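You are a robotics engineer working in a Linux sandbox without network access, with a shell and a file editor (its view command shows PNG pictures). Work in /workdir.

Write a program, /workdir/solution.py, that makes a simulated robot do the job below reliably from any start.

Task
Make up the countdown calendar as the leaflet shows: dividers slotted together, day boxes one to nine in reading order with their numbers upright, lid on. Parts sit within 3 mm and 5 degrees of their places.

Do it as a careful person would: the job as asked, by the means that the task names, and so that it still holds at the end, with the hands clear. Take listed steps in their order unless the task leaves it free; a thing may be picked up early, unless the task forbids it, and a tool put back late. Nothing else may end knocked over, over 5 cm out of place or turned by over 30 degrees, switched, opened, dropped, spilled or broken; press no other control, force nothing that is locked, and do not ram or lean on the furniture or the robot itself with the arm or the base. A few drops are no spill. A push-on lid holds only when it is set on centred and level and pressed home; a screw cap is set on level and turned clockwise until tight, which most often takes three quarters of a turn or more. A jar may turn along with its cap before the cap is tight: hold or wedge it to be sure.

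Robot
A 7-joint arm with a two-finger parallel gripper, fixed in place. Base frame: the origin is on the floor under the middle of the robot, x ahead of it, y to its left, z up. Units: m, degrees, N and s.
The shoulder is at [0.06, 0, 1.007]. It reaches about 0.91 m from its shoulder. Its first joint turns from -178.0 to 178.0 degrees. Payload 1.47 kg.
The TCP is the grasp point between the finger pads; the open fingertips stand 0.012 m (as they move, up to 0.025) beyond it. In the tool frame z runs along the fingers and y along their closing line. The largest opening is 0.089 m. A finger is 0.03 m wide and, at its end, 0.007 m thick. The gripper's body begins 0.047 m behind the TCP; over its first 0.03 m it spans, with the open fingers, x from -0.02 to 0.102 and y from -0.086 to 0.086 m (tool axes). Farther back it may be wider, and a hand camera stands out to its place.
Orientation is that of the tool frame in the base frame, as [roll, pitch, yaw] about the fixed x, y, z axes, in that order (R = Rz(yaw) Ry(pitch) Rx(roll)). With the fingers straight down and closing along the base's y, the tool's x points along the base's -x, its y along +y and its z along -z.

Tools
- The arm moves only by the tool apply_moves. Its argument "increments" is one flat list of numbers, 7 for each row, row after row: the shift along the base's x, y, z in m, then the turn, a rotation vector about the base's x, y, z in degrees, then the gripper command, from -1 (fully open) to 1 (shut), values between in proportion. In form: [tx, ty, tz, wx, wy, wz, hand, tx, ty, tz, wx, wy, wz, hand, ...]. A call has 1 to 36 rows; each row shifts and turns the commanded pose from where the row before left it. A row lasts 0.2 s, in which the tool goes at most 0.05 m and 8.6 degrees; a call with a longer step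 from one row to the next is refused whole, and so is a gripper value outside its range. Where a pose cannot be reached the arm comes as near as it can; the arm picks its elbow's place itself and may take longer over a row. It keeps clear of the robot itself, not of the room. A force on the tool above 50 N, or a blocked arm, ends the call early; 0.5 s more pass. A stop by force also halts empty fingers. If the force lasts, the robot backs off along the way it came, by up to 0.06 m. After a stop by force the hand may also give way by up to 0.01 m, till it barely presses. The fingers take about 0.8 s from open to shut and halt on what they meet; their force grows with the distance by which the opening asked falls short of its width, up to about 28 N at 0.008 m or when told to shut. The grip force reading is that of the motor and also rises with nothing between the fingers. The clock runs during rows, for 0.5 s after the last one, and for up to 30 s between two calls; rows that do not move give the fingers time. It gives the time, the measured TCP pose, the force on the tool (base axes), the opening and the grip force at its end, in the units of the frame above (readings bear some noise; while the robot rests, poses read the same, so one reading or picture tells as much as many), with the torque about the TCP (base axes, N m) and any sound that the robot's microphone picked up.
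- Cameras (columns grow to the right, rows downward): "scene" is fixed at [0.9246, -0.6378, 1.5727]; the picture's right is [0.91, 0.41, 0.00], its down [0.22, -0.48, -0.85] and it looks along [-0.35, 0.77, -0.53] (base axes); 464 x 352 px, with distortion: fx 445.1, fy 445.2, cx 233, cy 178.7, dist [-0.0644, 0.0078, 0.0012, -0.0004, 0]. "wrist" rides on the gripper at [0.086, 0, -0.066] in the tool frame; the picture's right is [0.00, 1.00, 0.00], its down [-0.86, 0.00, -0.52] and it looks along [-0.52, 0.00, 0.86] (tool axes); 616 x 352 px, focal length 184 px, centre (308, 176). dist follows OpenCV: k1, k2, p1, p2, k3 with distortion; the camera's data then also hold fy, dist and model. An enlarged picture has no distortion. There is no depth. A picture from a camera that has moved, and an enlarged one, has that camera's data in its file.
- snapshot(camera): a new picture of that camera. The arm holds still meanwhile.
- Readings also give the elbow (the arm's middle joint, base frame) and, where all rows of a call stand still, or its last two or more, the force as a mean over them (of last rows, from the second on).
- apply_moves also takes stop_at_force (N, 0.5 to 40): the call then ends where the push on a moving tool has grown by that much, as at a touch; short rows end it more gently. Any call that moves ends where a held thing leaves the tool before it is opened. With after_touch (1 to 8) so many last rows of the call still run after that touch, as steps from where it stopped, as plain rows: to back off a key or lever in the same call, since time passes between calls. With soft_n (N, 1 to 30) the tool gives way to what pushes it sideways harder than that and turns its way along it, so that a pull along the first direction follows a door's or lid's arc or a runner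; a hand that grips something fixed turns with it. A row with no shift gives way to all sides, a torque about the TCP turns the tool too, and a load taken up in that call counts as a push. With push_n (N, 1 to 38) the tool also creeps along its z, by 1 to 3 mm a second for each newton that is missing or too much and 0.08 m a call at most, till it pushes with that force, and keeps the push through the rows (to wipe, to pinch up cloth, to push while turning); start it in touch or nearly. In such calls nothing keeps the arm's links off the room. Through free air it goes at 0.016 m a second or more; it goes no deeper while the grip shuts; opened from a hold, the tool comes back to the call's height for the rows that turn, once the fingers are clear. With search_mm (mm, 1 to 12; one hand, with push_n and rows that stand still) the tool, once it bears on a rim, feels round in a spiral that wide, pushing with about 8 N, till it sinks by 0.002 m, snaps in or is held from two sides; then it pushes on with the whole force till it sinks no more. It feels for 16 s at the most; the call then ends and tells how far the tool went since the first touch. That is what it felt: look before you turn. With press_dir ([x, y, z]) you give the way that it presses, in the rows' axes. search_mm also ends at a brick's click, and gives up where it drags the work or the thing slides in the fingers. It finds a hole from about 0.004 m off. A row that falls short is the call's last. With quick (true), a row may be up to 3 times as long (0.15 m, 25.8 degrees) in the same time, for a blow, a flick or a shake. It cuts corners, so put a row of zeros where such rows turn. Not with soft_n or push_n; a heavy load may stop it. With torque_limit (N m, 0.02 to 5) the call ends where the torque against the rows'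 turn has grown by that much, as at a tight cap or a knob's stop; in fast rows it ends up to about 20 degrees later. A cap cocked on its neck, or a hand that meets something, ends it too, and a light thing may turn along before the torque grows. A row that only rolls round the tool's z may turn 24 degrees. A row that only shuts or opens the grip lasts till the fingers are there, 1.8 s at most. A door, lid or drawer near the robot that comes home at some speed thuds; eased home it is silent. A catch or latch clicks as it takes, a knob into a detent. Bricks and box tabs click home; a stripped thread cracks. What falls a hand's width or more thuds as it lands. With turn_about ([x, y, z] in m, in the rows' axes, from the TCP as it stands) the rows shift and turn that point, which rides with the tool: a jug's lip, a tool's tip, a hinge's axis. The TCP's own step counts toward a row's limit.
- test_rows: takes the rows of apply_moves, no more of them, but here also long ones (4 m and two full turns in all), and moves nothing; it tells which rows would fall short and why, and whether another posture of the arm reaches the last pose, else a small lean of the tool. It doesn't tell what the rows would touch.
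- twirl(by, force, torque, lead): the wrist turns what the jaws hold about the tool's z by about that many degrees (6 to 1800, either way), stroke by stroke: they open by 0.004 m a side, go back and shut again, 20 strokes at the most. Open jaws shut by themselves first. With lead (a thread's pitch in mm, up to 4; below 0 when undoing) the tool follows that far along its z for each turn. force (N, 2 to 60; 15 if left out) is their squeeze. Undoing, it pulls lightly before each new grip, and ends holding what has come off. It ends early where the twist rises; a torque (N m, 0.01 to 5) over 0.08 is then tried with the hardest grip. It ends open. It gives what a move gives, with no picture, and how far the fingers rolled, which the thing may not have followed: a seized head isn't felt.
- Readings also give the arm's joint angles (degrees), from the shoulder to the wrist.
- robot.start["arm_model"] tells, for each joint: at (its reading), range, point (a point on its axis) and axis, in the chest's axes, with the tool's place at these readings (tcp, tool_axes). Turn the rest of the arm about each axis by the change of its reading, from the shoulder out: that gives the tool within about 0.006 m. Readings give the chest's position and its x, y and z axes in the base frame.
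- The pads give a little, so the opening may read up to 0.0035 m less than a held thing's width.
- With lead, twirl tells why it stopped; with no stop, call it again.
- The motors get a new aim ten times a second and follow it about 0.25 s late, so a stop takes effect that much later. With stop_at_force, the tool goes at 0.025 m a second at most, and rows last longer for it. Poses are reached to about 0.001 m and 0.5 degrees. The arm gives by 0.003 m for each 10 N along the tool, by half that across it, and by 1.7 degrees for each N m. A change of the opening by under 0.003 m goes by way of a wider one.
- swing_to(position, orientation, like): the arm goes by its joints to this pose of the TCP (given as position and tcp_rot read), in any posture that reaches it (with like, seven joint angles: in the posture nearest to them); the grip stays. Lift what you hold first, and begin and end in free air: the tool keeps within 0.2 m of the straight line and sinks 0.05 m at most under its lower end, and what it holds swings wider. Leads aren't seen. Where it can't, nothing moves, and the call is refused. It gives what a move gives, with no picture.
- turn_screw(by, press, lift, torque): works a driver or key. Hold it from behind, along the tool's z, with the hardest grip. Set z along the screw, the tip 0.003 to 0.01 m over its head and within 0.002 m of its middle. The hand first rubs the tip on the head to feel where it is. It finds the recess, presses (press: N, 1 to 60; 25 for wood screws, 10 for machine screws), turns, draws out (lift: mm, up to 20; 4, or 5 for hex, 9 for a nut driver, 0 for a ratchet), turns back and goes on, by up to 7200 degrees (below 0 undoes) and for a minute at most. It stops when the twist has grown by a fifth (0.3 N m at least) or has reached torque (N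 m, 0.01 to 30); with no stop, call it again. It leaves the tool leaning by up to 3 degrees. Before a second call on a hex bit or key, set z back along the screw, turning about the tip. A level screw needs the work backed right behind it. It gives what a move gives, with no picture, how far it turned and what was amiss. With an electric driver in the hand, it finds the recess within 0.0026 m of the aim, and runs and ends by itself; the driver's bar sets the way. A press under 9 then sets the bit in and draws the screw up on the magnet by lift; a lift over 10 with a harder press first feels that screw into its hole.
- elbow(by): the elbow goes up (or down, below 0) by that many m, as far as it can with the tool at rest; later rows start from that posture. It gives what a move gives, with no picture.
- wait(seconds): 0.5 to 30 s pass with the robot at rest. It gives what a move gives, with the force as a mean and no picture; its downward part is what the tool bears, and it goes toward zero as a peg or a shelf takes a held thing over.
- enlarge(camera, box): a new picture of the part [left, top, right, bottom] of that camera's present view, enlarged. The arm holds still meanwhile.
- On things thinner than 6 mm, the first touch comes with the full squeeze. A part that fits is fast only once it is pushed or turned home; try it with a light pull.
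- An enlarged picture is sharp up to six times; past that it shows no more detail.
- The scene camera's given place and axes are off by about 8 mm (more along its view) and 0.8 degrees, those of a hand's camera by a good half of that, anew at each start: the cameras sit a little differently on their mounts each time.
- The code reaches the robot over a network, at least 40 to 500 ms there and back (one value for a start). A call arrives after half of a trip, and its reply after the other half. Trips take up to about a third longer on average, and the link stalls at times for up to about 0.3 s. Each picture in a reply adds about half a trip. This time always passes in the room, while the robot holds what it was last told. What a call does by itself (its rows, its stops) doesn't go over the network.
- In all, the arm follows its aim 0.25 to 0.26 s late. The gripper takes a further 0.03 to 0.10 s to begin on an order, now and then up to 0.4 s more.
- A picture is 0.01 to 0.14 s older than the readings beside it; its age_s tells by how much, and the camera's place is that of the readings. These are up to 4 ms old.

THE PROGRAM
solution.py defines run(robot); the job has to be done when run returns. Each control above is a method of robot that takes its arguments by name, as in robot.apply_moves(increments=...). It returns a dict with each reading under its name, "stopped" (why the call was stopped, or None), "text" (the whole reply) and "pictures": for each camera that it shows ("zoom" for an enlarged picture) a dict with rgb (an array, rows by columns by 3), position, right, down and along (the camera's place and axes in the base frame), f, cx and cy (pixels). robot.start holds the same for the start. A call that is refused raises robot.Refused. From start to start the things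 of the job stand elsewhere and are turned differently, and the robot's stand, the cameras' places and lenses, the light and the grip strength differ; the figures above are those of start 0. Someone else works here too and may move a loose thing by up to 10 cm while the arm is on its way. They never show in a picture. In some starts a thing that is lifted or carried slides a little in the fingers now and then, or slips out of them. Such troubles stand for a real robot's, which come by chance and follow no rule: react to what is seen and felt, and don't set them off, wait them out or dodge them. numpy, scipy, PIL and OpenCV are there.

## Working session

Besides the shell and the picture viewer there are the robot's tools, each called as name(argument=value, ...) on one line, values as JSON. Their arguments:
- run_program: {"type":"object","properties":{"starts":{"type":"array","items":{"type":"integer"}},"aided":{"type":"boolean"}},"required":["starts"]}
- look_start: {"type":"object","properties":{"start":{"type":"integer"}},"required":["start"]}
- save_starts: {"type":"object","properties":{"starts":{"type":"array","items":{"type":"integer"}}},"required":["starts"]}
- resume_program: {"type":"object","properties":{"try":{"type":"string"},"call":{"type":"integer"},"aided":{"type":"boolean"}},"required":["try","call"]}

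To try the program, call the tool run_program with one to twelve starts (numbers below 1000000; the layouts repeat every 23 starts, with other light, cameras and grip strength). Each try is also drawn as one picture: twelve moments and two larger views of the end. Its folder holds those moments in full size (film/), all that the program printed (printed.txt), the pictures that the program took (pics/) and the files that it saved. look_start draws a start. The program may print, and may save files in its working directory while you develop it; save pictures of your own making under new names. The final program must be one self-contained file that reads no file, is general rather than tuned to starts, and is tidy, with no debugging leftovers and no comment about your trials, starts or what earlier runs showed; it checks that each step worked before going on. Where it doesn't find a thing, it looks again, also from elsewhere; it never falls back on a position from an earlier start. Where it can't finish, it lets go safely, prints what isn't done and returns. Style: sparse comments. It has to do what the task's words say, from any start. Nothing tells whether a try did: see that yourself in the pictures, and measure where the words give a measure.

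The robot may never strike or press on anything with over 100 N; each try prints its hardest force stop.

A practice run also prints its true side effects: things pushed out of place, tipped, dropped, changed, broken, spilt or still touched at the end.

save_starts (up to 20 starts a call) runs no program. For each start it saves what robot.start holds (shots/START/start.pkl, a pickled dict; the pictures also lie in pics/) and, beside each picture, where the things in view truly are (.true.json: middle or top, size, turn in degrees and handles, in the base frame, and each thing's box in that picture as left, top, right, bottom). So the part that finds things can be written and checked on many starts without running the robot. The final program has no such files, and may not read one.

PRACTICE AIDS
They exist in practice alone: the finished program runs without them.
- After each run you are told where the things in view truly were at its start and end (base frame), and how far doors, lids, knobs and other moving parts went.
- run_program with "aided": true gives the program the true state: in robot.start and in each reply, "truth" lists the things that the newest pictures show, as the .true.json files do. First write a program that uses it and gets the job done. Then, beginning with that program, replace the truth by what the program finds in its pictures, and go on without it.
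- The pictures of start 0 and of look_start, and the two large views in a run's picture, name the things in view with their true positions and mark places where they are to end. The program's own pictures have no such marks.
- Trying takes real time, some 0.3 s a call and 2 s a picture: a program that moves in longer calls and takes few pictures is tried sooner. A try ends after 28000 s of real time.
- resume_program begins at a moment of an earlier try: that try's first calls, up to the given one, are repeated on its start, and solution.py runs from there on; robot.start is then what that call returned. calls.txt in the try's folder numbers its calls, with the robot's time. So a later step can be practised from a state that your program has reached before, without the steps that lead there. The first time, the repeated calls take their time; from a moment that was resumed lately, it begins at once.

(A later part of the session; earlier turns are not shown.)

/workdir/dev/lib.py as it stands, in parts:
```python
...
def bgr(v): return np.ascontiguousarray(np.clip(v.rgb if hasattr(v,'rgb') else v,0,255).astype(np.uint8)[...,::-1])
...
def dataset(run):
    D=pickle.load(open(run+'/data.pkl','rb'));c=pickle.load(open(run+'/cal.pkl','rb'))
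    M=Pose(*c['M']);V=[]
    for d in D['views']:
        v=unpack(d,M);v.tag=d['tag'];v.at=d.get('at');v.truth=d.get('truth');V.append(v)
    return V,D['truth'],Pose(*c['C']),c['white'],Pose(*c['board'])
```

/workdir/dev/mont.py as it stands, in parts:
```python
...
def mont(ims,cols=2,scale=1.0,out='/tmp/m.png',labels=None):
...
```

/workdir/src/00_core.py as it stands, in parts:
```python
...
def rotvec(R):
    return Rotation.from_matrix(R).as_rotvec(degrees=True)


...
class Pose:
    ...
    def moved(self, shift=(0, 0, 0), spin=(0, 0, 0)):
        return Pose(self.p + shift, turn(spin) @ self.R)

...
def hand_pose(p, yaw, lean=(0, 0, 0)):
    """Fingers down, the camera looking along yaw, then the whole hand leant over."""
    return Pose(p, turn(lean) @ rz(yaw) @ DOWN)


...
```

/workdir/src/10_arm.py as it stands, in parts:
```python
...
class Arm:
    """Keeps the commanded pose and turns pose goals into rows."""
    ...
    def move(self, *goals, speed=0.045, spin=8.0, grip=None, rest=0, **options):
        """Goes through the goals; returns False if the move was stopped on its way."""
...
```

```bash
cd /workdir; cat src/20_edges.py src/30_case.py
```

```text
def line(a, b, step):
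    """Points along a segment, each with its direction."""
    a, b = np.array(a, float), np.array(b, float)
    n = max(int(np.linalg.norm(b - a) / step), 1)
    return np.hstack([a + (np.arange(n)[:, None] + 0.5) / n * (b - a), np.tile(unit(b - a), (n, 1))])


def square(half, z, step, gap=0.0):
    """Edge points of a square, anticlockwise from above."""
    side = line([-half + gap, -half, z], [half - gap, -half, z], step)
    return np.vstack([np.hstack([side[:, :3] @ rz(a).T, side[:, 3:] @ rz(a).T]) for a in (0, 90, 180, 270)])


def placed(pose, edges):
    return np.hstack([pose(edges[:, :3]), edges[:, 3:] @ pose.R.T])


def across(view, edges):
    """Pixels of edge points, and unit normals that point to the left of each edge as the camera sees it."""
    uv = view.project(edges[:, :3])
    along = unit(view.project(edges[:, :3] + 1e-4 * edges[:, 3:]) - uv)
    return uv, np.stack([along[:, 1], -along[:, 0]], -1)


def profiles(view, uv, normal, reach, image=None, spread=1.5):
    """The picture along each normal in half-pixel steps, averaged a little along the edge."""
    steps = np.arange(-np.ceil(reach * 2), np.ceil(reach * 2) + 1) / 2
    along = np.stack([-normal[:, 1], normal[:, 0]], -1)
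    grid = uv[:, None] + steps[None, :, None] * normal[:, None]
    return steps, sum(view.sample(grid + s * spread * along[:, None], image) for s in (-1, -0.5, 0, 0.5, 1)) / 5


def slope(profile):
    """Change per pixel along the profiles, smoothed."""
    kernel = np.array([-1, -3, -4, 0, 4, 3, 1], np.float32) / 13
    padded = np.concatenate([profile[:, :1]] * 3 + [profile] + [profile[:, -1:]] * 3, 1)
    return sum(k * padded[:, i:i + profile.shape[1]] for i, k in enumerate(kernel) if k)


def peaks(steps, strength, reach, fits=1.0):
    """Offset and worth of the best local maximum in each row; nearer ones and those that fit are preferred."""
    middle = strength[:, 1:-1]
    worth = (strength * fits)[:, 1:-1]
    top = (middle >= strength[:, :-2]) & (middle >= strength[:, 2:]) & (np.abs(steps[1:-1]) <= reach)
    i = np.argmax(np.where(top, worth * np.exp(-0.7 * (steps[1:-1] / reach) ** 2), -1e9), 1)
    rows = np.arange(len(strength))
    a, b, c = (strength[rows, i + k] for k in (0, 1, 2))
    offset = steps[i + 1] + np.clip(0.25 * (a - c) / np.minimum(a - 2 * b + c, -1e-6), -0.5, 0.5)
    return offset, np.where(top.any(1), worth[rows, i], 0)


def solve(residuals, n, scale, prior=None, rounds=6):
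    """Robust Gauss-Newton from zero. residuals(x) gives errors and weights; prior gives each unknown's spread."""
    x = np.zeros(n)
    stiffness = np.zeros(n) + 1e-9 if prior is None else 1 / np.asarray(prior, float) ** 2
    r0, weight = residuals(x)
    J = np.column_stack([(residuals(x + 0.01 * e)[0] - r0) / 0.01 for e in np.eye(n)])
    for k in range(rounds):
        r = r0 + J @ x
        w = weight / (1 + (r / (scale * max(3 - k, 1))) ** 2) ** 2
        x = -np.linalg.solve((J.T * w) @ J + np.diag(stiffness), (J.T * w) @ r0)
    return x, r0 + J @ x


def hidden_by_hand(view, points):
    """Which of these points the fingers or the gripper's body may hide."""
    q = view.tool.inv()(points)
    eye = view.tool.inv()(view.cam.p)
    half = view.opening / 2
    tip = fingertip(view.opening)
    hidden = np.zeros(len(q), bool)
    blocks = [((-0.017, half - 0.001, tip - 0.034), (0.017, half + 0.0085, tip + 0.001)),
              ((-0.017, half - 0.001, tip - 0.060), (0.017, half + 0.016, tip - 0.018)),
              ((-0.019, 0.0, -0.08), (0.019, half + 0.030, tip - 0.040)),
              ((-0.025, 0.0, -0.15), (0.025, 0.090, -0.040))]
    for low, high in blocks:
        for side in (1, -1):
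            d = (q - eye) * [1, side, 1]
            d = np.where(np.abs(d) < 1e-9, 1e-9, d)
            t = np.stack([(np.array(corner) - eye * [1, side, 1]) / d for corner in (low, high)])
            enter, leave = t.min(0).max(1), t.max(0).min(1)
            hidden |= (enter < leave) & (enter < 1) & (leave > 0)
    return hidden


def fingertip(opening):
    """How far the fingertips stand beyond the TCP."""
    return 0.0255 - 0.0135 * (opening / FULL_OPENING) ** 2.2


class Plan:
    """A grid on a level plane, for looking at pictures from straight above."""

    def __init__(self, frame, half_x, half_y, step):
        self.frame, self.step = frame, step
        self.middle = np.array([round(half_x / step), round(half_y / step)])
        x, y = np.meshgrid(*(np.arange(-m, m + 1) * step for m in self.middle))
        self.points = frame(np.stack([x, y, 0 * x], -1))

    def of(self, view):
        """The picture laid on the grid, and where it is valid."""
        uv = view.project(self.points)
        blur = 0.45 * self.step / max(view.pixel_size(self.frame.p), 1e-5)
        image = cv2.GaussianBlur(view.rgb, (0, 0), min(blur, 6)) if blur > 0.6 else view.rgb
        valid = view.inside(uv, 1)
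        if view.tool is not None:
            coarse = self.points[::3, ::3]
            hidden = hidden_by_hand(view, coarse.reshape(-1, 3)).reshape(coarse.shape[:2])
            hidden = cv2.dilate(hidden.astype(np.uint8), np.ones((3, 3), np.uint8))
            valid &= hidden.repeat(3, 0).repeat(3, 1)[:valid.shape[0], :valid.shape[1]] == 0
        return view.sample(uv, image), valid

    def point(self, column, row):
        return self.frame([*((np.array([column, row]) - self.middle) * self.step), 0])

    def turned(self, image, angle):
        """The image on this grid turned about its middle, and a function from its pixels to points."""
        R = rz(angle)[:2, :2]
        M = np.column_stack([R, self.middle - R @ self.middle])
        out = cv2.warpAffine(image, M, image.shape[1::-1], flags=cv2.INTER_LINEAR | cv2.WARP_INVERSE_MAP)
        return out, lambda column, row: self.point(*(M @ [column, row, 1]))


def shifted(image, dx, dy):
    return cv2.warpAffine(image, np.array([[1, 0, -dx], [0, 1, -dy]], float), image.shape[1::-1])


def best_pixel(score):
    _, value, _, where = cv2.minMaxLoc(score.astype(np.float32))
    return value, where


def tint(rgb):
    """Colour without brightness: red against green, and blue against both."""
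    log = np.log(np.asarray(rgb, np.float32) + 8)
    return np.stack([log[..., 0] - log[..., 1], log[..., 2] - (log[..., 0] + log[..., 1]) / 2], -1)


def corners(half_x, half_y, low, high):
    return np.array([[x, y, z] for x in (-half_x, half_x) for y in (-half_y, half_y) for z in (low, high)])


class Marks:
    """Edge points of a model, matched with where a picture shows them."""

    def __init__(self, view, points, uv, normal, weight):
        self.view, self.points, self.uv, self.normal, self.weight = view, points, uv, normal, weight

    def errors(self, pose):
        """In millimetres."""
        pixels = ((self.view.project(pose(self.points)) - self.uv) * self.normal).sum(1)
        return pixels * self.view.pixel_size(pose.p) * 1000


def fit_pose(match, pose, reaches, prior):
    """Refines a pose on edges. match(pose, reach) gives Marks; prior is in mm and degrees about base axes."""
    for reach in reaches:
        marks = match(pose, reach)
        weight = np.concatenate([m.weight for m in marks])
        if len(weight) < 8:
            return pose, 0.0

        def residuals(x):
            trial = pose.moved(x[:3] / 1000, x[3:])
            return np.concatenate([m.errors(trial) for m in marks]), weight

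        x, errors = solve(residuals, 6, 400 * reach, prior)
        pose = pose.moved(x[:3] / 1000, x[3:])
    return pose, float(np.mean((np.abs(errors) < 500 * reaches[-1]) * np.minimum(weight, 1)))


# The case's frame lies in the middle of its rim, with the label toward -y.
RIM_OUT, RIM_IN, LINER_IN = 0.083, 0.078, 0.074
CASE_HEIGHT, CASE_DEPTH, LINER_DROP, PITCH = 0.062, 0.054, 0.006, 0.050
BOARD_HALF, BOARD_THICK = (0.39, 0.16), 0.008


def find_board(views, z, shoulder):
    """The board's pose, y pointing away from the robot, and the share of it that shows green."""
    plan = Plan(Pose([shoulder[0], shoulder[1], z]), 1.1, 1.1, 0.008)
    green, seen = 0.0, 0.0
    for view in views:
        image, valid = plan.of(view)
        t = tint(image)
        green = green + valid * ((t[..., 0] < -0.10) & (np.abs(t[..., 1]) < 0.35))
        seen = seen + valid
    votes = np.where(green > 0, 1.0, -0.25 * (seen > 0)).astype(np.float32)
    size = tuple(int(2 * half / plan.step) | 1 for half in BOARD_HALF)
    found = []
    for angle in range(0, 180, 2):
        image, point = plan.turned(votes, angle)
        value, where = best_pixel(cv2.blur(image, size, borderType=cv2.BORDER_CONSTANT))
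        found.append((value, angle, point(*where)))
    value, angle, middle = max(found, key=lambda f: f[0])
    if rz(angle)[:, 1] @ (middle - shoulder) < 0:
        angle += 180
    return Pose(middle, rz(angle)), value


def spot_case(view, near, spread, angles, heights):
    """Looks for the rim's bright square. Returns a score and a pose."""
    best = (-1.0, near)
    step = 0.002
    band, side, length = 0.0055 / step, (RIM_OUT + RIM_IN) / 2 / step, int(0.14 / step) | 1
    for dz in heights:
        centre = view.cam.p + (near.p - view.cam.p) * (1 - dz / (view.cam.p[2] - near.p[2]))
        plan = Plan(Pose(centre, near.R), spread + 0.125, spread + 0.125, step)
        image, valid = plan.of(view)
        layers = np.dstack([np.log(image[..., 2] + 10), valid]).astype(np.float32)
        for angle in angles:
            both, point = plan.turned(layers, angle)
            light, ok = both[..., 0], both[..., 1] > 0.99
            sides = []
            for dx, dy in ((1, 0), (0, 1)):
                a, b = (light - shifted(light, s * band * dx, s * band * dy) for s in (1, -1))
                ridge = np.where(ok, np.clip(np.minimum(a, b), -0.1, 0.3), 0.03).astype(np.float32)
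                ridge = cv2.blur(ridge, (1, length) if dx else (length, 1))
                sides += [shifted(ridge, s * side * dx, s * side * dy) for s in (1, -1)]
            sides = np.sort(sides, 0)
            value, where = best_pixel((sides[0] + 2 * sides[1] + sides[2]) / 4)
            if value > best[0]:
                best = (value, Pose(point(*where), near.R @ rz(angle)))
    return best


def rim_marks(view, case, reach, hidden=None):
    points, places, normals, weights = [], [], [], []
    pixels = max(reach / view.pixel_size(case.p), 1.2)
    for half, sign in ((RIM_OUT, 1), (RIM_IN, -1)):
        model = square(half, 0, 0.003, 0.006)
        edges = placed(case, model)
        uv, normal = across(view, edges)
        steps, profile = profiles(view, uv, normal, pixels + 2)
        offset, height = peaks(steps, sign * slope(profile[..., 2]), pixels)
        ok = view.inside(uv, 3) & ~hidden_by_hand(view, edges[:, :3])
        if hidden is not None:
            ok &= ~hidden(edges[:, :3])
        points.append(model[ok, :3])
        places.append((uv + offset[:, None] * normal)[ok])
        normals.append(normal[ok])
        weights.append(np.clip(height[ok] / 8, 0, 1))
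    return Marks(view, *map(np.concatenate, (points, places, normals, weights)))


def fit_case(view, case, prior=(3, 3, 0.5, 0.02, 0.02, 2), hidden=None):
    return fit_pose(lambda pose, reach: [rim_marks(view, pose, reach, hidden)], case,
                    (0.003, 0.002, 0.0012, 0.001), prior)


def calibrate(views, mount, case):
    """The camera's true mount and the case's pose, from pictures of the rim taken with the hand turned many ways."""
    marks = []
    for view in views:
        _, pose = spot_case(view, case, 0.035, (-3, -1, 1, 3), np.arange(-0.02, 0.021, 0.005))
        pose, support = fit_case(view, pose, (5, 5, 5, 1, 1, 2))
        if support > 0.45:
            marks.append(rim_marks(view, pose, 0.001))
    if len(marks) < 4:
        raise Trouble("the case's rim was not seen often enough to calibrate the camera")
    weight = np.concatenate([m.weight for m in marks])

    def changed(x):
        return mount @ Pose(x[:3] / 1000, turn(x[3:6])), case.moved(x[6:9] / 1000, [0, 0, x[9]])

    def residuals(x):
        trial_mount, trial_case = changed(x)
        for m in marks:
            m.view.cam = m.view.tool @ trial_mount
        return np.concatenate([m.errors(trial_case) for m in marks]), weight

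    for scale in (10, 3, 1, 0.4, 0.4):
        x, errors = solve(residuals, 10, scale, [10] * 3 + [2] * 3 + [20] * 3 + [5])
        mount, case = changed(x)
    for view in views:
        view.cam = view.tool @ mount
    return mount, case, float(np.median(np.abs(errors)))


def rim_white(views, case):
    """The colour of white in this light."""
    points = case(square((RIM_OUT + RIM_IN) / 2, 0, 0.004)[:, :3])
    colours = []
    for view in views:
        uv = view.project(points)
        colours.append(view.sample(uv[view.inside(uv) & ~hidden_by_hand(view, points)]))
    colours = np.vstack(colours)
    level = colours.max(1)
    return np.median(tint(colours[level <= max(240, np.percentile(level, 15))]), 0)


def label_votes(views, case, white):
    """For each wall of the case, the share of its outside that shows red; None where no picture shows it."""
    x, z = np.meshgrid(np.linspace(-0.062, 0.062, 32), np.linspace(-0.044, -0.016, 8))
    wall = np.column_stack([x.ravel(), np.full(x.size, -RIM_OUT), z.ravel()])
    votes = []
    for quarter in range(4):
        frame = case @ Pose(R=rz(90 * quarter))
        points, shares = frame(wall), []
        for view in views:
            uv = view.project(points)
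            ok = view.inside(uv) & ~hidden_by_hand(view, points)
            facing = -unit(view.cam.p - frame([0, -RIM_OUT, -0.03])) @ frame.R[:, 1]
            if ok.mean() > 0.6 and facing > 0.25:
                shares.append(np.mean((tint(view.sample(uv[ok])) - white)[:, 0] > 0.35))
        votes.append(float(np.median(shares)) if shares else None)
    return votes
```

```bash
cd /workdir; cat src/40_box.py dev/lib.py dev/t_box.py dev/collect2.py dev/mont.py
```

```text
# A box's frame lies in the middle of its top, with the number toward -y, upright as seen from there.
BOX_HALF, BOX_HEIGHT, KNOB_RADIUS, KNOB_HEIGHT = 0.0229, 0.030, 0.0068, 0.0145
BOX_TINTS = {1: (1.06, -0.63), 2: (0.0, 0.04), 3: (-0.66, 0.05), 4: (0.17, -1.17), 5: (-0.56, 0.72),
             6: (0.32, -0.04), 7: (-1.09, 0.59), 8: (0.53, -1.18), 9: (0.36, 0.48)}
BOX_TOLERANCE = {1: 0.28, 2: 0.12, 3: 0.20, 4: 0.22, 5: 0.25, 6: 0.14, 7: 0.28, 8: 0.24, 9: 0.25}
DARK_INK = (2, 4, 6)


class Paint:
    """Tells how much a colour is like that of one day box."""

    def __init__(self, number, white):
        self.number, self.tint, self.tolerance = number, white + BOX_TINTS[number], BOX_TOLERANCE[number]

    def __call__(self, rgb):
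        rgb = np.asarray(rgb, np.float32)
        level = rgb.max(-1, keepdims=True)
        shade = np.exp([self.tint[0] / 2, -self.tint[0] / 2, self.tint[1]])
        shade = shade / shade.max()
        # Very bright light clips the strongest channel, and dim light dulls the colour.
        glare = np.clip(rgb[..., np.argsort(shade)[1], None] / np.sort(shade)[1], 255, 400)
        expected = np.where(level > 248, np.minimum(shade * glare, 255), shade * (level + 8) - 8)
        expected = np.maximum(expected, 8 * shade)
        distance = np.linalg.norm(tint(rgb) - tint(expected), axis=-1)
        return (1 / (1 + (distance / self.tolerance) ** 4) * np.clip(level[..., 0] / 12 - 0.7, 0, 1)).astype(np.float32)


def ring(step, inner, outer):
    n = int(outer / step) + 1
    radius = np.hypot(*np.mgrid[-n:n + 1, -n:n + 1]) * step
    kernel = ((radius >= inner) & (radius <= outer)).astype(np.float32)
    return kernel / kernel.sum()


def spot_box(views, paint, plan, count=3):
    """The likeliest places of a box on this grid, best first, each with its score."""
    total, weight = 0.0, 1e-6
    for view in views:
        image, valid = plan.of(view)
        like = paint(image) * valid
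        cover = cv2.filter2D(valid.astype(np.float32), -1, ring(plan.step, 0, 0.022))
        body = cv2.filter2D(like, -1, ring(plan.step, 0.008, 0.021)) / np.maximum(cover, 0.6)
        around = cv2.filter2D(like, -1, ring(plan.step, 0.040, 0.052))
        w = np.clip(cover * 2 - 1, 0, 1) * unit(view.cam.p - plan.points)[..., 2] ** 6
        total, weight = total + w * (body - 1.5 * around), weight + w
    score = (total / (weight + 0.01)).astype(np.float32)
    found = []
    for _ in range(count):
        value, where = best_pixel(score)
        found.append((value, plan.point(*where)))
        cv2.circle(score, where, int(0.04 / plan.step), -1, -1)
    return found


def box_outline(eye):
    """Edges of a box seen from this point: its outline, the creases within, and the knob's outline.

    The paint lies to the left of each edge."""
    vertex = corners(BOX_HALF, BOX_HALF, -BOX_HEIGHT, 0)
    faces = [(1, 5, 7, 3), (0, 2, 6, 4), (0, 4, 5, 1), (4, 6, 7, 5), (6, 2, 3, 7), (2, 0, 1, 3)]
    facing = [unit(np.cross(vertex[b] - vertex[a], vertex[c] - vertex[b])) @ unit(eye - vertex[a])
              for a, b, c, _ in faces]
    sides = {(face[i], face[(i + 1) % 4]): k for face, k in zip(faces, facing) for i in range(4)}
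    outline, creases = [], [np.zeros((0, 6))]
    for (a, b), k in sides.items():
        inset = 0.002 * unit(vertex[b] - vertex[a])
        if k > 0 >= sides[b, a]:
            outline.append(line(vertex[a] + inset, vertex[b] - inset, 0.0017))
        elif a < b and min(k, sides[b, a]) > 0.12:
            creases.append(line(vertex[a] + inset, vertex[b] - inset, 0.0025))
    angle = np.radians(np.arange(0, 360, 12))
    out = np.column_stack([np.cos(angle), np.sin(angle), 0 * angle])
    height = np.where(out @ eye > KNOB_RADIUS, 0, KNOB_HEIGHT)
    knob = np.hstack([KNOB_RADIUS * out + height[:, None] * UP, np.cross(out, UP)])
    return np.vstack(outline), np.vstack(creases), knob if facing[0] > 0.5 else knob[:0]


def behind_knob(eye, points):
    axis = np.linspace(0, KNOB_HEIGHT, 6)[:, None] * UP - eye
    rays = unit(points - eye)
    miss = np.linalg.norm(np.cross(rays[:, None], axis[None]), axis=-1).min(1)
    return (miss < KNOB_RADIUS + 0.0015) & (eye[2] > -0.01)


def box_marks(view, box, reach, paint, hidden=None, knob=True):
    eye = box.inv()(view.cam.p)
    parts = box_outline(eye)
    model = np.vstack(parts)
    kind = np.repeat([0, 1, 2], [len(part) for part in parts])
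    edges = placed(box, model)
    uv, normal = across(view, edges)
    ok = view.inside(uv, 3) & ~hidden_by_hand(view, edges[:, :3])
    ok &= np.where(kind == 2, knob, ~behind_knob(eye, model[:, :3]))
    if hidden is not None:
        ok &= ~hidden(edges[:, :3])
    model, kind, uv, normal = model[ok], kind[ok], uv[ok], normal[ok]
    if not ok.any():
        return Marks(view, model[:, :3], uv, normal, np.zeros(0))
    size = view.pixel_size(box.p)
    pixels = max(reach / size, 1.2)
    steps, profile = profiles(view, uv, normal, pixels + 4, spread=max(1.5, 0.0005 / size))
    contrast = np.linalg.norm(slope(profile), axis=-1) / np.sqrt(profile.mean(-1) + 20)
    like = np.pad(paint(profile), ((0, 0), (6, 6)), mode="edge")
    left, right = like[:, 12:], like[:, :-12]
    fits = np.where(kind[:, None] == 1, np.minimum(left, right) * 0.8, left * (1.15 - right))
    fits = cv2.blur(fits, (7, 1))
    offset, height = peaks(steps, contrast, pixels, fits)
    weight = np.clip(height / 0.25, 0, 1) * np.where(kind == 1, 0.5, 1)
    return Marks(view, model[:, :3], uv + offset[:, None] * normal, normal, weight)


def fit_box(views, box, paint, prior=(4, 4, 3, 6, 6, 6), reaches=(0.004, 0.0025, 0.0015, 0.001, 0.0007), **options):
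    return fit_pose(lambda pose, reach: [box_marks(v, pose, reach, paint, **options) for v in views], box, reaches, prior)


def find_box(view, paint, near, spread, **options):
    """An upright or leaning box close to a point on its top. Returns its pose but for quarter turns, and the support."""
    plan = Plan(Pose(near), spread + 0.04, spread + 0.04, 0.001)
    image, valid = plan.of(view)
    like = (paint(image) - 0.4) * valid
    found = []
    for angle in range(0, 90, 5):
        turned, point = plan.turned(like.astype(np.float32), angle)
        inner = cv2.blur(turned, (45, 45)) * 45 ** 2
        outer = cv2.blur(turned, (57, 57)) * 57 ** 2 - inner
        score = inner - 0.7 * outer - 2 * cv2.blur(turned, (13, 13)) * 13 ** 2
        value, where = best_pixel(score[30:-30, 30:-30])
        found.append((value, angle, point(where[0] + 30, where[1] + 30)))
    _, angle, middle = max(found, key=lambda f: f[0])
    fits = []
    for lean in [np.zeros(3)] + [13 * rz(a)[:, 0] for a in range(0, 360, 60)]:
        fits.append(fit_box([view], Pose(middle, turn(lean) @ rz(angle)), paint, **options))
    return max(fits, key=lambda fit: fit[1])


def digit_patch(view, box, paint):
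    """The ink where the number should be, as seen from the box's front."""
    x, y = np.meshgrid(np.linspace(-0.0055, 0.0055, 27), np.linspace(-0.0085, -0.0225, 36))
    points = np.column_stack([x.ravel(), y.ravel(), 0 * x.ravel()])
    light = np.log(view.sample(view.project(box(points))).mean(-1) + 10).reshape(x.shape)
    ink = light * (-1 if paint.number in DARK_INK else 1)
    seen = ~behind_knob(box.inv()(view.cam.p), points) & ~hidden_by_hand(view, box(points))
    return ink, seen.reshape(x.shape)
import glob,pickle,sys,json,os
sys.path.insert(0,'/workdir/dev')
from mont import mont
for _f in sorted(glob.glob('/workdir/src/*.py')): exec(compile(open(_f).read(),_f,'exec'))
np.set_printoptions(precision=2,suppress=True,linewidth=200)
def unpack(d,mount=None):
    v=View(d); 
    if d.get('tool') is not None:
        v.tool=Pose(*d['tool']); v.opening=d['opening']
        if mount is not None: v.cam=v.tool@mount
        elif 'cam' in d: v.cam=Pose(*d['cam'])
    return v
def bgr(v): return np.ascontiguousarray(np.clip(v.rgb if hasattr(v,'rgb') else v,0,255).astype(np.uint8)[...,::-1])
def draw(im,uv,col=(0,0,255),s=1):
    for p in np.reshape(uv,(-1,2)):
        if np.all(np.abs(p)<5000): cv2.circle(im,(int(round((p[0]+.5)*s-.5)),int(round((p[1]+.5)*s-.5))),0 if s==1 else 1,col,-1)
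    return im
def dataset(run):
    D=pickle.load(open(run+'/data.pkl','rb'));c=pickle.load(open(run+'/cal.pkl','rb'))
    M=Pose(*c['M']);V=[]
    for d in D['views']:
        v=unpack(d,M);v.tag=d['tag'];v.at=d.get('at');v.truth=d.get('truth');V.append(v)
    return V,D['truth'],Pose(*c['C']),c['white'],Pose(*c['board'])
from lib import *
import time
ims=[];lab=[];E=[];PATCH={}
for run in sys.argv[1:]:
    V,T,C,w,B=dataset(run)
    S=[v for v in V if v.tag=='survey']
    plan=Plan(B.raised(0.02),0.52,0.30,0.0025)
    boxes=np.array([t['centre'] for t in T if t['name']=='day box'])
    row=[]
    for n in range(1,10):
        paint=Paint(n,w); f=spot_box(S,paint,plan)
        d=[np.linalg.norm((boxes-p)[:,:2],axis=1).min() for _,p in f]
        row.append(f'{n}:{f[0][0]:.2f}/{f[1][0]:.2f} {d[0]*1e3:.0f}')
        near=[v for v in V if v.tag=='box' and np.linalg.norm((v.at-f[0][1])[:2])<0.03]
        if not near: continue
        v=near[0]; t=[t for t in v.truth if np.allclose(t['centre'],v.at)][0]
        t0=time.time(); P,sup=find_box(v,paint,f[0][1]+0.01*UP,0.02)
        e=(P([0,0,-0.0075])-v.at)*1e3
        q=round(wrap(t['yaw']-P.yaw)/90); P=P@Pose(R=rz(90*q))
        E.append([*e,wrap(P.yaw-t['yaw']),P.tilt-t['tilt'],sup,t['tilt'],n,time.time()-t0])
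        PATCH.setdefault(n,[]).append(digit_patch(v,P,paint))
        if sup<0.7 or abs(e).max()>1.5 or abs(P.tilt-t['tilt'])>2:
            m=box_marks(v,P,0.0007,paint); im=draw(bgr(v),v.project(P(m.points)))
            c=v.project(P.p).astype(int); ims.append(im[max(c[1]-110,0):c[1]+110,max(c[0]-110,0):c[0]+110]); lab.append(f'{run[14:]} {n} {sup:.2f} {P.tilt:.0f}/{t["tilt"]}'); print(lab[-1],np.array(E[-1]))
    print(run[9:],' '.join(row))
E=np.array(E);print(len(E),'mean',E.mean(0),'\nstd',E.std(0),'\nmin',E.min(0),'\nflat',E[E[:,6]==0].mean(0),E[E[:,6]==0].std(0))
pickle.dump(PATCH,open('/tmp/patch.pkl','wb'))
if ims: mont(ims[:16],8,1,labels=lab)

import pickle
def pack(v,tag):
    return dict(tag=tag,rgb=v.rgb.astype(np.uint8),f=v.f[0],cx=v.centre[0]+.5,cy=v.centre[1]+.5,position=v.told.p,right=v.told.R[:,0],down=v.told.R[:,1],along=v.told.R[:,2],tool=(v.tool.p,v.tool.R),opening=v.opening)
def run(robot):
    arm=Arm(robot); data=[]; out=open('log.txt','w')
    T={}
    def note(r):
        for t in r['truth']: T[(t['name'],tuple(t['centre']))]=t
    note(robot.start)
    def go(g,**k):
        arm.move(g,grip=1,rest=1,**k)
        print(np.round(arm.posture(g),3),arm.reading['joint angles'],arm.stopped,np.round((arm.pose.p-g.p)*1000,1),file=out)
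    def look(tag,pts=None):
        data.append(pack(arm.look(pts),tag)); note(robot.wait(seconds=0.5)); data[-1]['truth']=robot.wait(seconds=0.5)['truth']
    get=lambda n:[t for t in T.values() if t['name']==n]
    d=get('divider'); yaw=d[0]['yaw']; ex,ey=rz(yaw)[:,0],rz(yaw)[:,1]
    y=np.array([np.array(t['centre'])@ey for t in d])
    mid=(np.array(d[0]['centre'])@ex+0.215)*ex+(y.min()-0.005)*ey
    for s in (-0.28,0,0.28):
        eye=mid+s*ex-0.02*ey+1.10*UP
        R=hand_pose(eye,heading(ey)-180,-25*np.cross(UP,ey)).R
        go(Pose(eye-R@arm.mount.p,R)); look('survey')
    case=get('calendar case')[0]
    c=np.array(case['centre']); c[2]=0.81
    az=heading(c-arm.shoulder)
    rim=Pose(c,rz(case['yaw']))([[x,y,0] for x in (-.1,.1) for y in (-.1,.1)])
    for roll,h,tilt,off in [(0,0.16,0,0.04),(60,0.14,-18,-0.03),(140,0.10,0,0.02),(60,0.09,0,0.02),(-60,0.14,-18,-0.03),(-140,0.10,0,0.02)]:
        yaw=az-180-roll
        go(hand_pose(c+h*UP+off*rz(yaw)[:,0],yaw,rz(yaw)[:,1]*tilt))
        look('cal',rim)
    look('finger',arm.pose([[0.015,0,0.025],[0.015,0,0]]))
    rng=np.random.default_rng(int(abs(c[0])*1e4))
    cube=np.array([[x,y,z] for x in (-1,1) for y in (-1,1) for z in (-1,1)])
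    things=[('box',np.array(t['centre']),0.19,0.045) for t in get('day box')]+[('rack',np.mean([t['centre'] for t in get('divider')],0),0.22,0.11)]+[('lid',np.array(t['centre']),0.22,0.12) for t in get('calendar lid')]
    things.sort(key=lambda t:t[1]@ex)
    for tag,p,dist,half in things:
        q=p+rng.normal(0,0.004,3)*[1,1,0]
        r=rng.choice(range(-120,121,30))
        try: g=arm.vantage(q,dist,rolls=[r-30,r,r+30])
        except Trouble: g=arm.vantage(q,dist)
        if np.linalg.norm(g.p-arm.aim.p)>0.1: go(Pose((g.p+arm.aim.p)/2+0.02*UP,arm.aim.R)) if False else None
        go(g); look(tag,q+cube*[half,half,0.02]); data[-1]['at']=p
    pickle.dump(dict(views=data,truth=list(T.values()),start=robot.start,mount=(arm.told_mount.p,arm.told_mount.R)),open('data.pkl','wb'))
import sys,cv2,numpy as np
def mont(ims,cols=2,scale=1.0,out='/tmp/m.png',labels=None):
    ims=[cv2.resize(i,None,fx=scale,fy=scale,interpolation=cv2.INTER_CUBIC if scale>1 else cv2.INTER_AREA) if scale!=1 else i.copy() for i in ims]
    ims=[cv2.cvtColor(i,cv2.COLOR_GRAY2BGR) if i.ndim==2 else i for i in ims]
    h=max(i.shape[0] for i in ims);w=max(i.shape[1] for i in ims)
    rows=(len(ims)+cols-1)//cols
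    M=np.zeros((rows*h,cols*w,3),np.uint8)
    for k,i in enumerate(ims):
        if labels: cv2.putText(i,str(labels[k]),(2,12),0,0.42,(0,255,255),1)
        M[k//cols*h:k//cols*h+i.shape[0],k%cols*w:k%cols*w+i.shape[1]]=i
    cv2.imwrite(out,M)
if __name__=='__main__':
    out,cols,scale=sys.argv[1],int(sys.argv[2]),float(sys.argv[3])
    mont([cv2.imread(f) for f in sys.argv[4:]],cols,scale,out,[f.split('/')[-1][:-4] for f in sys.argv[4:]])
```

View /workdir/start0/pics/000_scene.png

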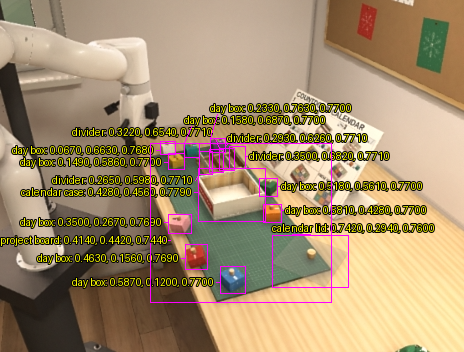

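```bash
cd /workdir; cat > /tmp/a.py <<'E'
import sys; sys.path.insert(0,'/workdir/dev')
from lib import *
ims=[];lab=[]
for run in sorted(glob.glob('runs/010_*')):
    V,T,C,w,B=dataset(run)
    for v in V:
        if v.tag in('rack',): ims.append(bgr(v)); lab.append(run[9:]+' '+v.tag)
mont(ims,3,1,labels=lab)
for t in T: print(t)
E
python3 /tmp/a.py
```

```text
{'name': 'calendar case', 'centre': [0.286, 0.456, 0.779], 'size': [0.166, 0.166, 0.062], 'yaw': -45.0, 'tilt': 0, 'foot_top_z': [0.748, 0.81]}
{'name': 'divider', 'centre': [0.152, 0.626, 0.771], 'size': [0.154, 0.002, 0.034], 'yaw': -45.0, 'tilt': 0, 'foot_top_z': [0.754, 0.788]}
{'name': 'divider', 'centre': [0.209, 0.682, 0.771], 'size': [0.154, 0.002, 0.034], 'yaw': -45.0, 'tilt': 0, 'foot_top_z': [0.754, 0.788]}
{'name': 'divider', 'centre': [0.124, 0.598, 0.771], 'size': [0.154, 0.002, 0.034], 'yaw': -45.0, 'tilt': 0, 'foot_top_z': [0.754, 0.788]}
{'name': 'divider', 'centre': [0.18, 0.654, 0.771], 'size': [0.154, 0.002, 0.034], 'yaw': -45.0, 'tilt': 0, 'foot_top_z': [0.754, 0.788]}
{'name': 'day box', 'centre': [0.421, 0.337, 0.77], 'size': [0.046, 0.046, 0.045], 'yaw': 62.0, 'tilt': 0, 'foot_top_z': [0.748, 0.793]}
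{'name': 'day box', 'centre': [0.018, 0.68, 0.77], 'size': [0.046, 0.046, 0.045], 'yaw': -63.0, 'tilt': 0, 'foot_top_z': [0.748, 0.793]}
{'name': 'day box', 'centre': [0.349, 0.609, 0.768], 'size': [0.046, 0.046, 0.045], 'yaw': -178.0, 'tilt': 12, 'foot_top_z': [0.74, 0.797]}
{'name': 'day box', 'centre': [0.305, 0.281, 0.77], 'size': [0.046, 0.046, 0.045], 'yaw': -84.0, 'tilt': 0, 'foot_top_z': [0.748, 0.793]}
{'name': 'day box', 'centre': [0.484, 0.113, 0.77], 'size': [0.046, 0.046, 0.045], 'yaw': -173.0, 'tilt': 0, 'foot_top_z': [0.748, 0.793]}
{'name': 'day box', 'centre': [0.473, 0.238, 0.77], 'size': [0.046, 0.046, 0.045], 'yaw': -141.0, 'tilt': 0, 'foot_top_z': [0.748, 0.793]}
{'name': 'day box', 'centre': [0.04, 0.472, 0.77], 'size': [0.046, 0.046, 0.045], 'yaw': -16.0, 'tilt': 0, 'foot_top_z': [0.748, 0.793]}
{'name': 'day box', 'centre': [0.383, 0.218, 0.77], 'size': [0.046, 0.046, 0.045], 'yaw': 25.0, 'tilt': 0, 'foot_top_z': [0.748, 0.793]}
{'name': 'day box', 'centre': [0.083, 0.774, 0.77], 'size': [0.046, 0.046, 0.045], 'yaw': -6.0, 'tilt': 0, 'foot_top_z': [0.748, 0.793]}
{'name': 'calendar lid', 'centre': [0.586, 0.305, 0.76], 'size': [0.154, 0.154, 0.025], 'yaw': 129.0, 'tilt': 0, 'foot_top_z': [0.748, 0.773]}
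{'name': 'card stand', 'centre': [0.166, 0.64, 0.758], 'size': [0.132, 0.152, 0.02], 'yaw': -45.0, 'tilt': 0, 'foot_top_z': [0.748, 0.768]}
{'name': 'project board', 'centre': [0.272, 0.442, 0.744], 'size': [0.78, 0.32, 0.008], 'yaw': -45.0, 'tilt': 0, 'foot_top_z': [0.74, 0.748]}
{'name': 'leaflet', 'centre': [0.434, 0.737, 0.873], 'size': [0.42, 0.193, 0.265], 'yaw': -44.0, 'tilt': 0, 'foot_top_z': [0.74, 1.005]}
{'name': 'napkin', 'centre': [0.751, -0.125, 0.761], 'corners': [[0.629, -0.165, 0.753], [0.797, -0.255, 0.744], [0.826, -0.103, 0.75], [0.729, -0.036, 0.742]], 'top_z': 0.801}
```

View /tmp/m.png

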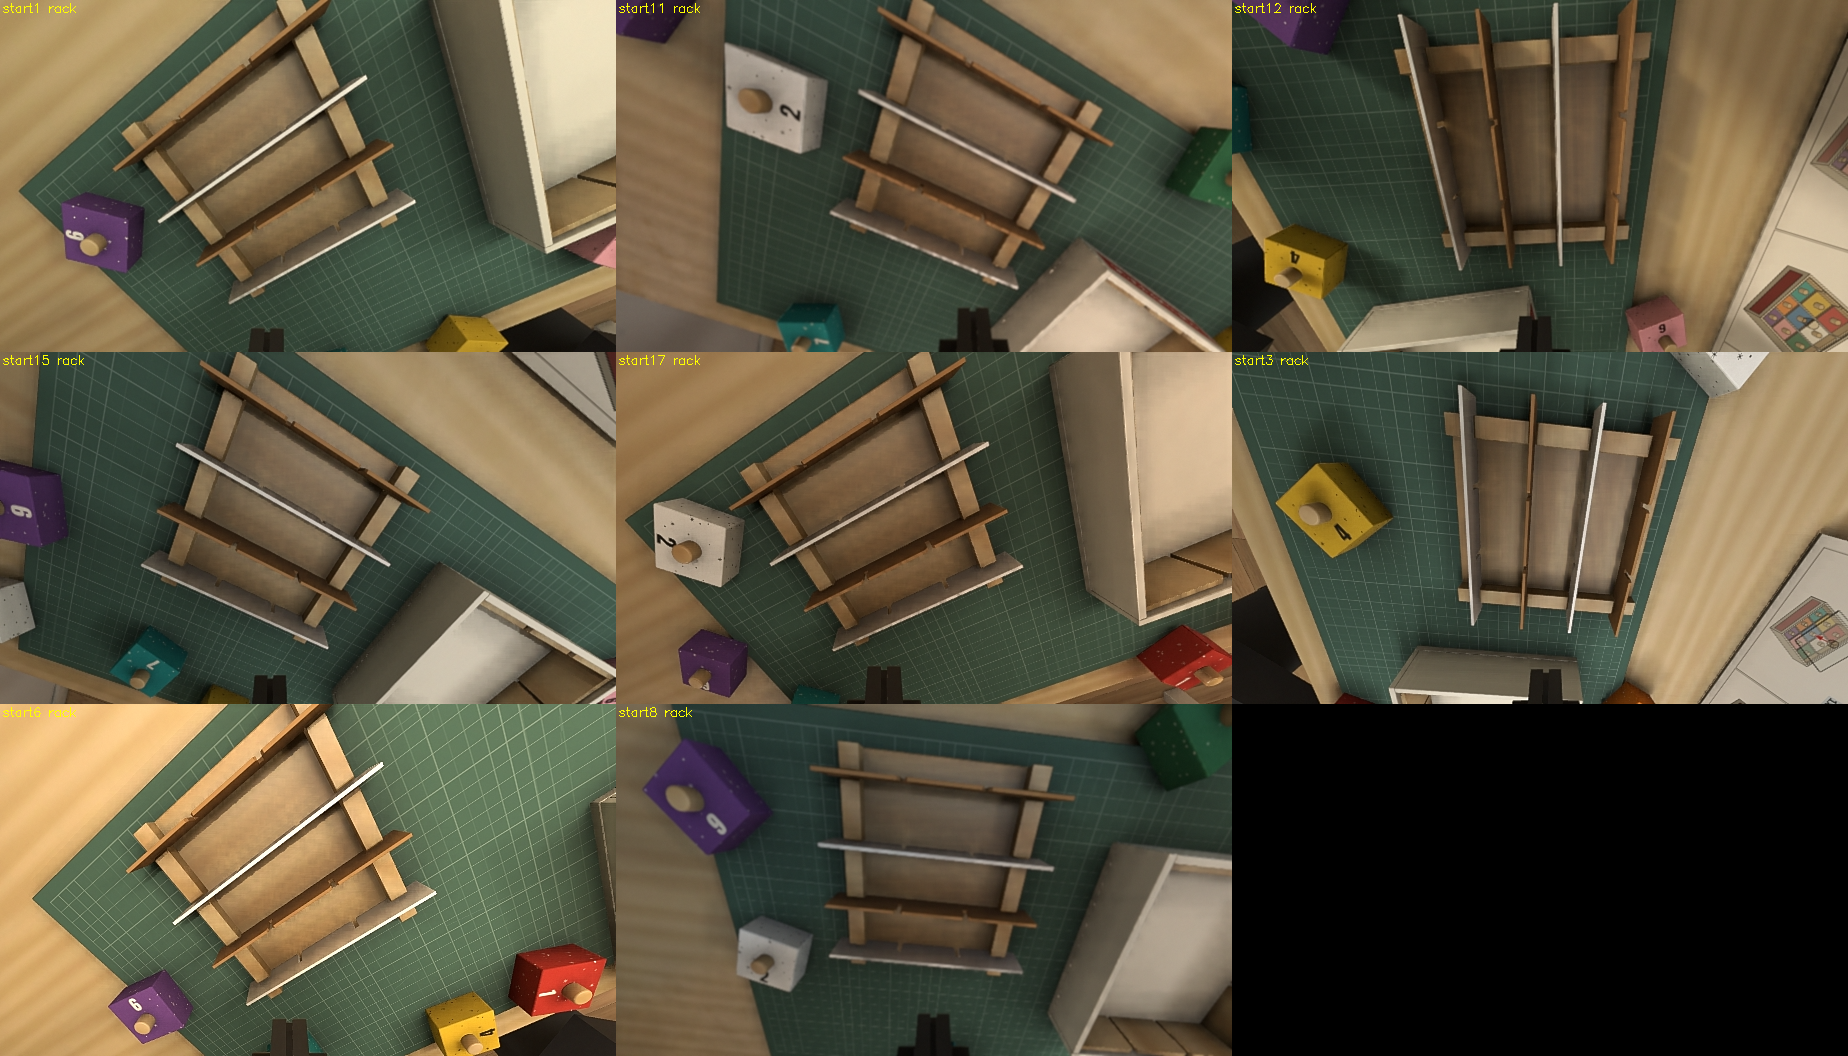

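```bash
cd /workdir; cat > dev/fine.py <<'E'

def run(robot):
    arm=Arm(robot); out=open('log.txt','w')
    g=hand_pose([0.35,0.35,0.95],-135+20)
    arm.move(g,rest=2,grip=1)
    def p(tag): print(tag,np.round((arm.pose.p-g.p)*1000,2),np.round(rotvec(arm.pose.R@g.R.T),2),'aim',np.round((arm.aim.p-g.p)*1000,2),np.round(rotvec(arm.aim.R@g.R.T),2),arm.reading['contact_force'],arm.reading['ft_torque'],file=out)
    p('0'); arm.move(rest=2); p('1')
    for k in range(1,11): arm.move(g.moved([0.0002*k,0,0]),rest=2); p('x')
    for k in range(9,-1,-1): arm.move(g.moved([0.0002*k,0,0]),rest=2); p('-x')
    for k in range(1,7):
        arm.move(g.moved([0.0002*k,0,0.02]),g.moved([0.0002*k,0,0.0]),rest=2); p('xz')
    for k in range(1,7): arm.move(g.moved(spin=[0,0,0.15*k]),rest=2); p('rz')
    for k in range(1,7): arm.move(g.moved([0.0002*k,0,-0.001*k]),rest=2,stop_at_force=5); p('sf')
    print(arm.reading['text'],file=out); print(arm.reading.keys(),file=out)
E
cat src/00_core.py src/10_arm.py dev/fine.py > solution.py
```

```text
(no output)
```

run_program(starts=[0], aided=true)

```text
start 0: the program ran to its end; ended at 57 s after 40 calls; force stops 0; side effects: none; picture: runs/011_start0/film.png
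truly, at the start (base frame, m): calendar case middle [0.428, 0.456, 0.779], turned -45.0 degrees; divider middle [0.293, 0.626, 0.771], turned -45.0 degrees; divider middle [0.35, 0.682, 0.771], turned -45.0 degrees; divider middle [0.265, 0.598, 0.771], turned -45.0 degrees; divider middle [0.322, 0.654, 0.771], turned -45.0 degrees; day box middle [0.463, 0.156, 0.769], turned 33.0 degrees; day box middle [0.067, 0.663, 0.768], turned 44.0 degrees; day box middle [0.518, 0.561, 0.77], turned 169.0 degrees; day box middle [0.149, 0.586, 0.77], turned 54.0 degrees; day box middle [0.587, 0.12, 0.77], turned 59.0 degrees; day box middle [0.35, 0.267, 0.769], turned -87.0 degrees; day box middle [0.158, 0.687, 0.77], turned 135.0 degrees; day box middle [0.581, 0.428, 0.77], turned 120.0 degrees; day box middle [0.233, 0.763, 0.77], turned 132.0 degrees; calendar lid middle [0.742, 0.294, 0.76], turned 80.0 degrees; project board middle [0.414, 0.442, 0.744], turned -45.0 degrees
truly, at the end (base frame, m): calendar case middle [0.428, 0.456, 0.779], turned -45.0 degrees; divider middle [0.293, 0.626, 0.771], turned -45.0 degrees; divider middle [0.35, 0.682, 0.771], turned -45.0 degrees; divider middle [0.265, 0.598, 0.771], turned -45.0 degrees; divider middle [0.322, 0.654, 0.771], turned -45.0 degrees; day box middle [0.463, 0.156, 0.769], turned 33.0 degrees; day box middle [0.067, 0.663, 0.768], turned 44.0 degrees; day box middle [0.518, 0.561, 0.77], turned 169.0 degrees; day box middle [0.149, 0.586, 0.77], turned 54.0 degrees; day box middle [0.587, 0.12, 0.77], turned 59.0 degrees; day box middle [0.35, 0.267, 0.769], turned -87.0 degrees; day box middle [0.581, 0.428, 0.77], turned 120.0 degrees; day box middle [0.233, 0.763, 0.77], turned 132.0 degrees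; calendar lid middle [0.742, 0.294, 0.76], turned 80.0 degrees; project board middle [0.414, 0.442, 0.744], turned -45.0 degrees; card stand middle [0.308, 0.64, 0.758], turned -45.0 degrees
```

```bash
cd /workdir; cat $(ls -d runs/* | tail -1)/log.txt
```

```text
0 [ 0.7  1.  -1. ] [-0.08 -0.18 -0.1 ] aim [0. 0. 0.] [0. 0. 0.] [-0.2, -1.0, -0.1] [-0.01, 0.0, 0.0]
1 [ 0.6  0.9 -0.9] [-0.08 -0.18 -0.1 ] aim [0. 0. 0.] [0. 0. 0.] [0.1, -0.5, 0.5] [0.03, 0.01, -0.03]
x [ 0.6  0.9 -0.9] [-0.08 -0.18 -0.1 ] aim [0.2 0.  0. ] [0. 0. 0.] [-0.1, -0.3, 0.3] [-0.02, 0.02, 0.01]
x [ 1.   0.  -1.1] [-0.08 -0.18 -0.1 ] aim [0.4 0.  0. ] [ 0.  0. -0.] [0.1, 1.2, -0.2] [0.01, 0.05, -0.01]
x [ 1.   0.  -1.1] [-0.08 -0.18 -0.1 ] aim [0.6 0.  0. ] [ 0.  0. -0.] [0.8, -0.2, 0.5] [-0.03, 0.0, 0.0]
x [ 1.   0.  -1.1] [-0.08 -0.18 -0.1 ] aim [0.8 0.  0. ] [0. 0. 0.] [0.0, 0.1, -0.5] [-0.03, -0.02, 0.01]
x [1.  0.1 0.1] [-0.08 -0.18 -0.1 ] aim [1. 0. 0.] [0. 0. 0.] [-0.4, 0.1, 0.1] [-0.01, 0.01, 0.0]
x [ 1.5 -1.1 -1.1] [-0.08 -0.18 -0.1 ] aim [1.2 0.  0. ] [0. 0. 0.] [0.5, -0.6, 0.6] [0.01, 0.02, 0.01]
x [ 1.5 -1.1 -1.1] [-0.08 -0.18 -0.1 ] aim [1.4 0.  0. ] [0. 0. 0.] [0.4, -0.2, 0.7] [0.02, 0.01, -0.01]
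x [ 2.4 -0.6 -0.1] [-0.08 -0.18 -0.1 ] aim [1.6 0.  0. ] [0. 0. 0.] [0.3, 0.0, -0.5] [0.03, -0.02, 0.01]
x [ 2.4 -0.6  0. ] [-0.08 -0.18 -0.1 ] aim [1.8 0.  0. ] [0. 0. 0.] [0.0, -0.5, -0.9] [0.0, -0.03, -0.03]
x [ 3.3 -0.3 -1.1] [-0.08 -0.18 -0.1 ] aim [2. 0. 0.] [0. 0. 0.] [-0.1, 0.3, -0.5] [-0.01, 0.0, -0.01]
-x [ 2.2 -0.3 -1.2] [-0.08 -0.18 -0.1 ] aim [1.8 0.  0. ] [0. 0. 0.] [0.4, -0.7, -1.0] [0.01, -0.02, -0.01]
-x [ 1.9  0.4 -0.2] [-0.08 -0.18 -0.1 ] aim [1.6 0.  0. ] [0. 0. 0.] [0.4, 0.5, -0.1] [0.02, 0.0, -0.02]
-x [ 1.9  0.4 -0.2] [-0.08 -0.18 -0.1 ] aim [1.4 0.  0. ] [0. 0. 0.] [0.1, -1.0, 0.4] [0.01, -0.01, 0.02]
-x [ 1.9  0.3 -0.2] [-0.08 -0.18 -0.1 ] aim [1.2 0.  0. ] [ 0.  0. -0.] [-0.8, -0.1, -0.3] [0.02, 0.02, 0.02]
-x [ 1.9  0.4 -0.2] [-0.08 -0.18 -0.1 ] aim [1. 0. 0.] [0. 0. 0.] [0.8, -0.1, -0.1] [0.01, -0.04, -0.03]
-x [ 1.9  0.4 -0.2] [-0.08 -0.18 -0.1 ] aim [0.8 0.  0. ] [0. 0. 0.] [0.9, 0.2, -0.6] [0.02, 0.01, -0.02]
-x [ 1.   0.  -0.2] [-0.08 -0.18 -0.1 ] aim [0.6 0.  0. ] [0. 0. 0.] [-0.3, 0.9, 0.6] [0.02, 0.02, -0.02]
-x [ 1.   0.  -0.2] [-0.08 -0.18 -0.1 ] aim [0.4 0.  0. ] [ 0.  0. -0.] [-0.2, -0.9, 1.0] [-0.01, 0.02, -0.04]
-x [ 1.1 -0.2 -1.2] [-0.08 -0.18 -0.1 ] aim [0.2 0.  0. ] [ 0.  0. -0.] [0.5, -0.5, 0.5] [0.01, -0.04, 0.01]
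-x [ 2.1  0.1 -0.2] [-0.08 -0.18 -0.1 ] aim [0. 0. 0.] [0. 0. 0.] [-0.1, 0.7, -0.3] [0.02, -0.01, -0.01]
xz [1.  0.  2.1] [ 0.   0.  -0.1] aim [0.2 0.  0. ] [0. 0. 0.] [-0.3, -1.0, 0.2] [-0.02, -0.02, 0.01]
xz [ 2.3  0.5 -0.7] [ 0.   0.  -0.1] aim [0.4 0.  0. ] [0. 0. 0.] [0.5, -0.3, 0.7] [0.02, 0.02, 0.02]
xz [-0.3  1.  -1.7] [ 0.09 -0.04 -0.1 ] aim [0.6 0.  0. ] [0. 0. 0.] [0.1, 0.0, -0.7] [0.0, 0.04, 0.0]
xz [-1.5  0.7  0.2] [ 0.   0.  -0.1] aim [0.8 0.  0. ] [0. 0. 0.] [-0.1, 0.3, -0.8] [0.01, -0.01, -0.01]
xz [-1.1  0.3 -0.1] [ 0.   0.  -0.1] aim [1. 0. 0.] [0. 0. 0.] [0.2, -0.5, -0.2] [0.01, -0.01, -0.02]
xz [ 0.8 -0.5 -2.2] [ 0.09 -0.04 -0.1 ] aim [1.2 0.  0. ] [0. 0. 0.] [0.8, 0.5, 0.5] [0.01, 0.03, 0.01]
rz [ 0.  -0.7 -1. ] [ 0.   0.  -0.1] aim [0. 0. 0.] [0.   0.   0.15] [-0.4, 0.2, 0.1] [0.0, 0.01, -0.01]
rz [-0.4  0.  -0.2] [-0.  -0.   0.4] aim [0. 0. 0.] [0.  0.  0.3] [-0.1, 0.0, -0.7] [0.02, -0.01, -0.02]
rz [-0.3  0.  -0.2] [-0.  -0.   0.4] aim [0. 0. 0.] [0.   0.   0.45] [-0.3, -0.6, 0.1] [0.0, -0.03, 0.0]
rz [ 0.2 -0.6 -0.2] [ 0.09 -0.04  0.4 ] aim [0. 0. 0.] [0.  0.  0.6] [0.1, -0.1, -0.7] [-0.01, 0.01, -0.01]
rz [ 0.2 -0.6 -0.2] [-0.  -0.   0.4] aim [0. 0. 0.] [0.   0.   0.75] [-0.9, -0.2, 0.0] [-0.02, -0.03, 0.01]
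rz [ 0.1 -0.6 -0.2] [0.  0.  0.9] aim [0. 0. 0.] [0.  0.  0.9] [0.6, 0.5, 0.1] [-0.01, 0.02, -0.03]
sf [ 0.1 -0.7 -1.6] [ 0.05 -0.13  0.1 ] aim [ 0.2  0.  -1. ] [0. 0. 0.] [0.4, 0.7, -0.6] [-0.02, -0.03, 0.0]
sf [ 0.1 -0.2 -2.5] [ 0.05 -0.13  0.1 ] aim [ 0.4  0.  -2. ] [ 0.  0. -0.] [0.2, 1.0, -0.7] [-0.03, -0.03, -0.04]
sf [ 0.3 -0.3 -3.7] [ 0.05 -0.13  0.1 ] aim [ 0.6  0.  -3. ] [0. 0. 0.] [-0.1, 0.0, 0.1] [-0.03, -0.01, -0.02]
sf [ 0.2 -0.3 -4.6] [ 0.05 -0.13  0.1 ] aim [ 0.8  0.  -4. ] [0. 0. 0.] [-0.5, 0.8, 0.0] [0.0, 0.01, 0.01]
sf [ 1.2  0.1 -5.5] [ 0.05 -0.13  0.1 ] aim [ 1.  0. -5.] [0. 0. 0.] [-0.4, 0.1, -0.7] [0.0, 0.02, -0.01]
sf [ 1.5 -0.9 -6.7] [ 0.05 -0.13  0.1 ] aim [ 1.2  0.  -6. ] [0. 0. 0.] [0.1, -0.6, -0.1] [-0.03, 0.0, 0.03]
clock: 56.9
position: [0.3515, 0.3491, 0.9433]
tcp_rot: [179.9, -0.1, 65.1]
contact_force: [0.1, -0.6, -0.1]
mean force: [-0.12, 0.0, 0.07]
ft_torque: [-0.03, 0.0, 0.03]
opening: 0.0001
gripper_force: 22.3
joint angles: [40.0, -1.4, 10.1, 122.6, 0.3, 58.7, -15.1]
elbow: [0.0899, 0.034, 1.3]
joints allow a turn about the tool's z of: [190.0, -160.0]
chest position: [-0.0001, 0.0, 1.007]
chest axes: [[1.0, 0.0, 0.0], [0.0, 1.0, 0.0], [0.0, 0.0, 1.0]]
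dict_keys(['stopped', 'text', 'clock', 'position', 'tcp_rot', 'contact_force', 'mean force', 'ft_torque', 'opening', 'gripper_force', 'joint angles', 'elbow', "joints allow a turn about the tool's z of", 'chest position', 'chest axes', 'truth', 'pictures'])
```

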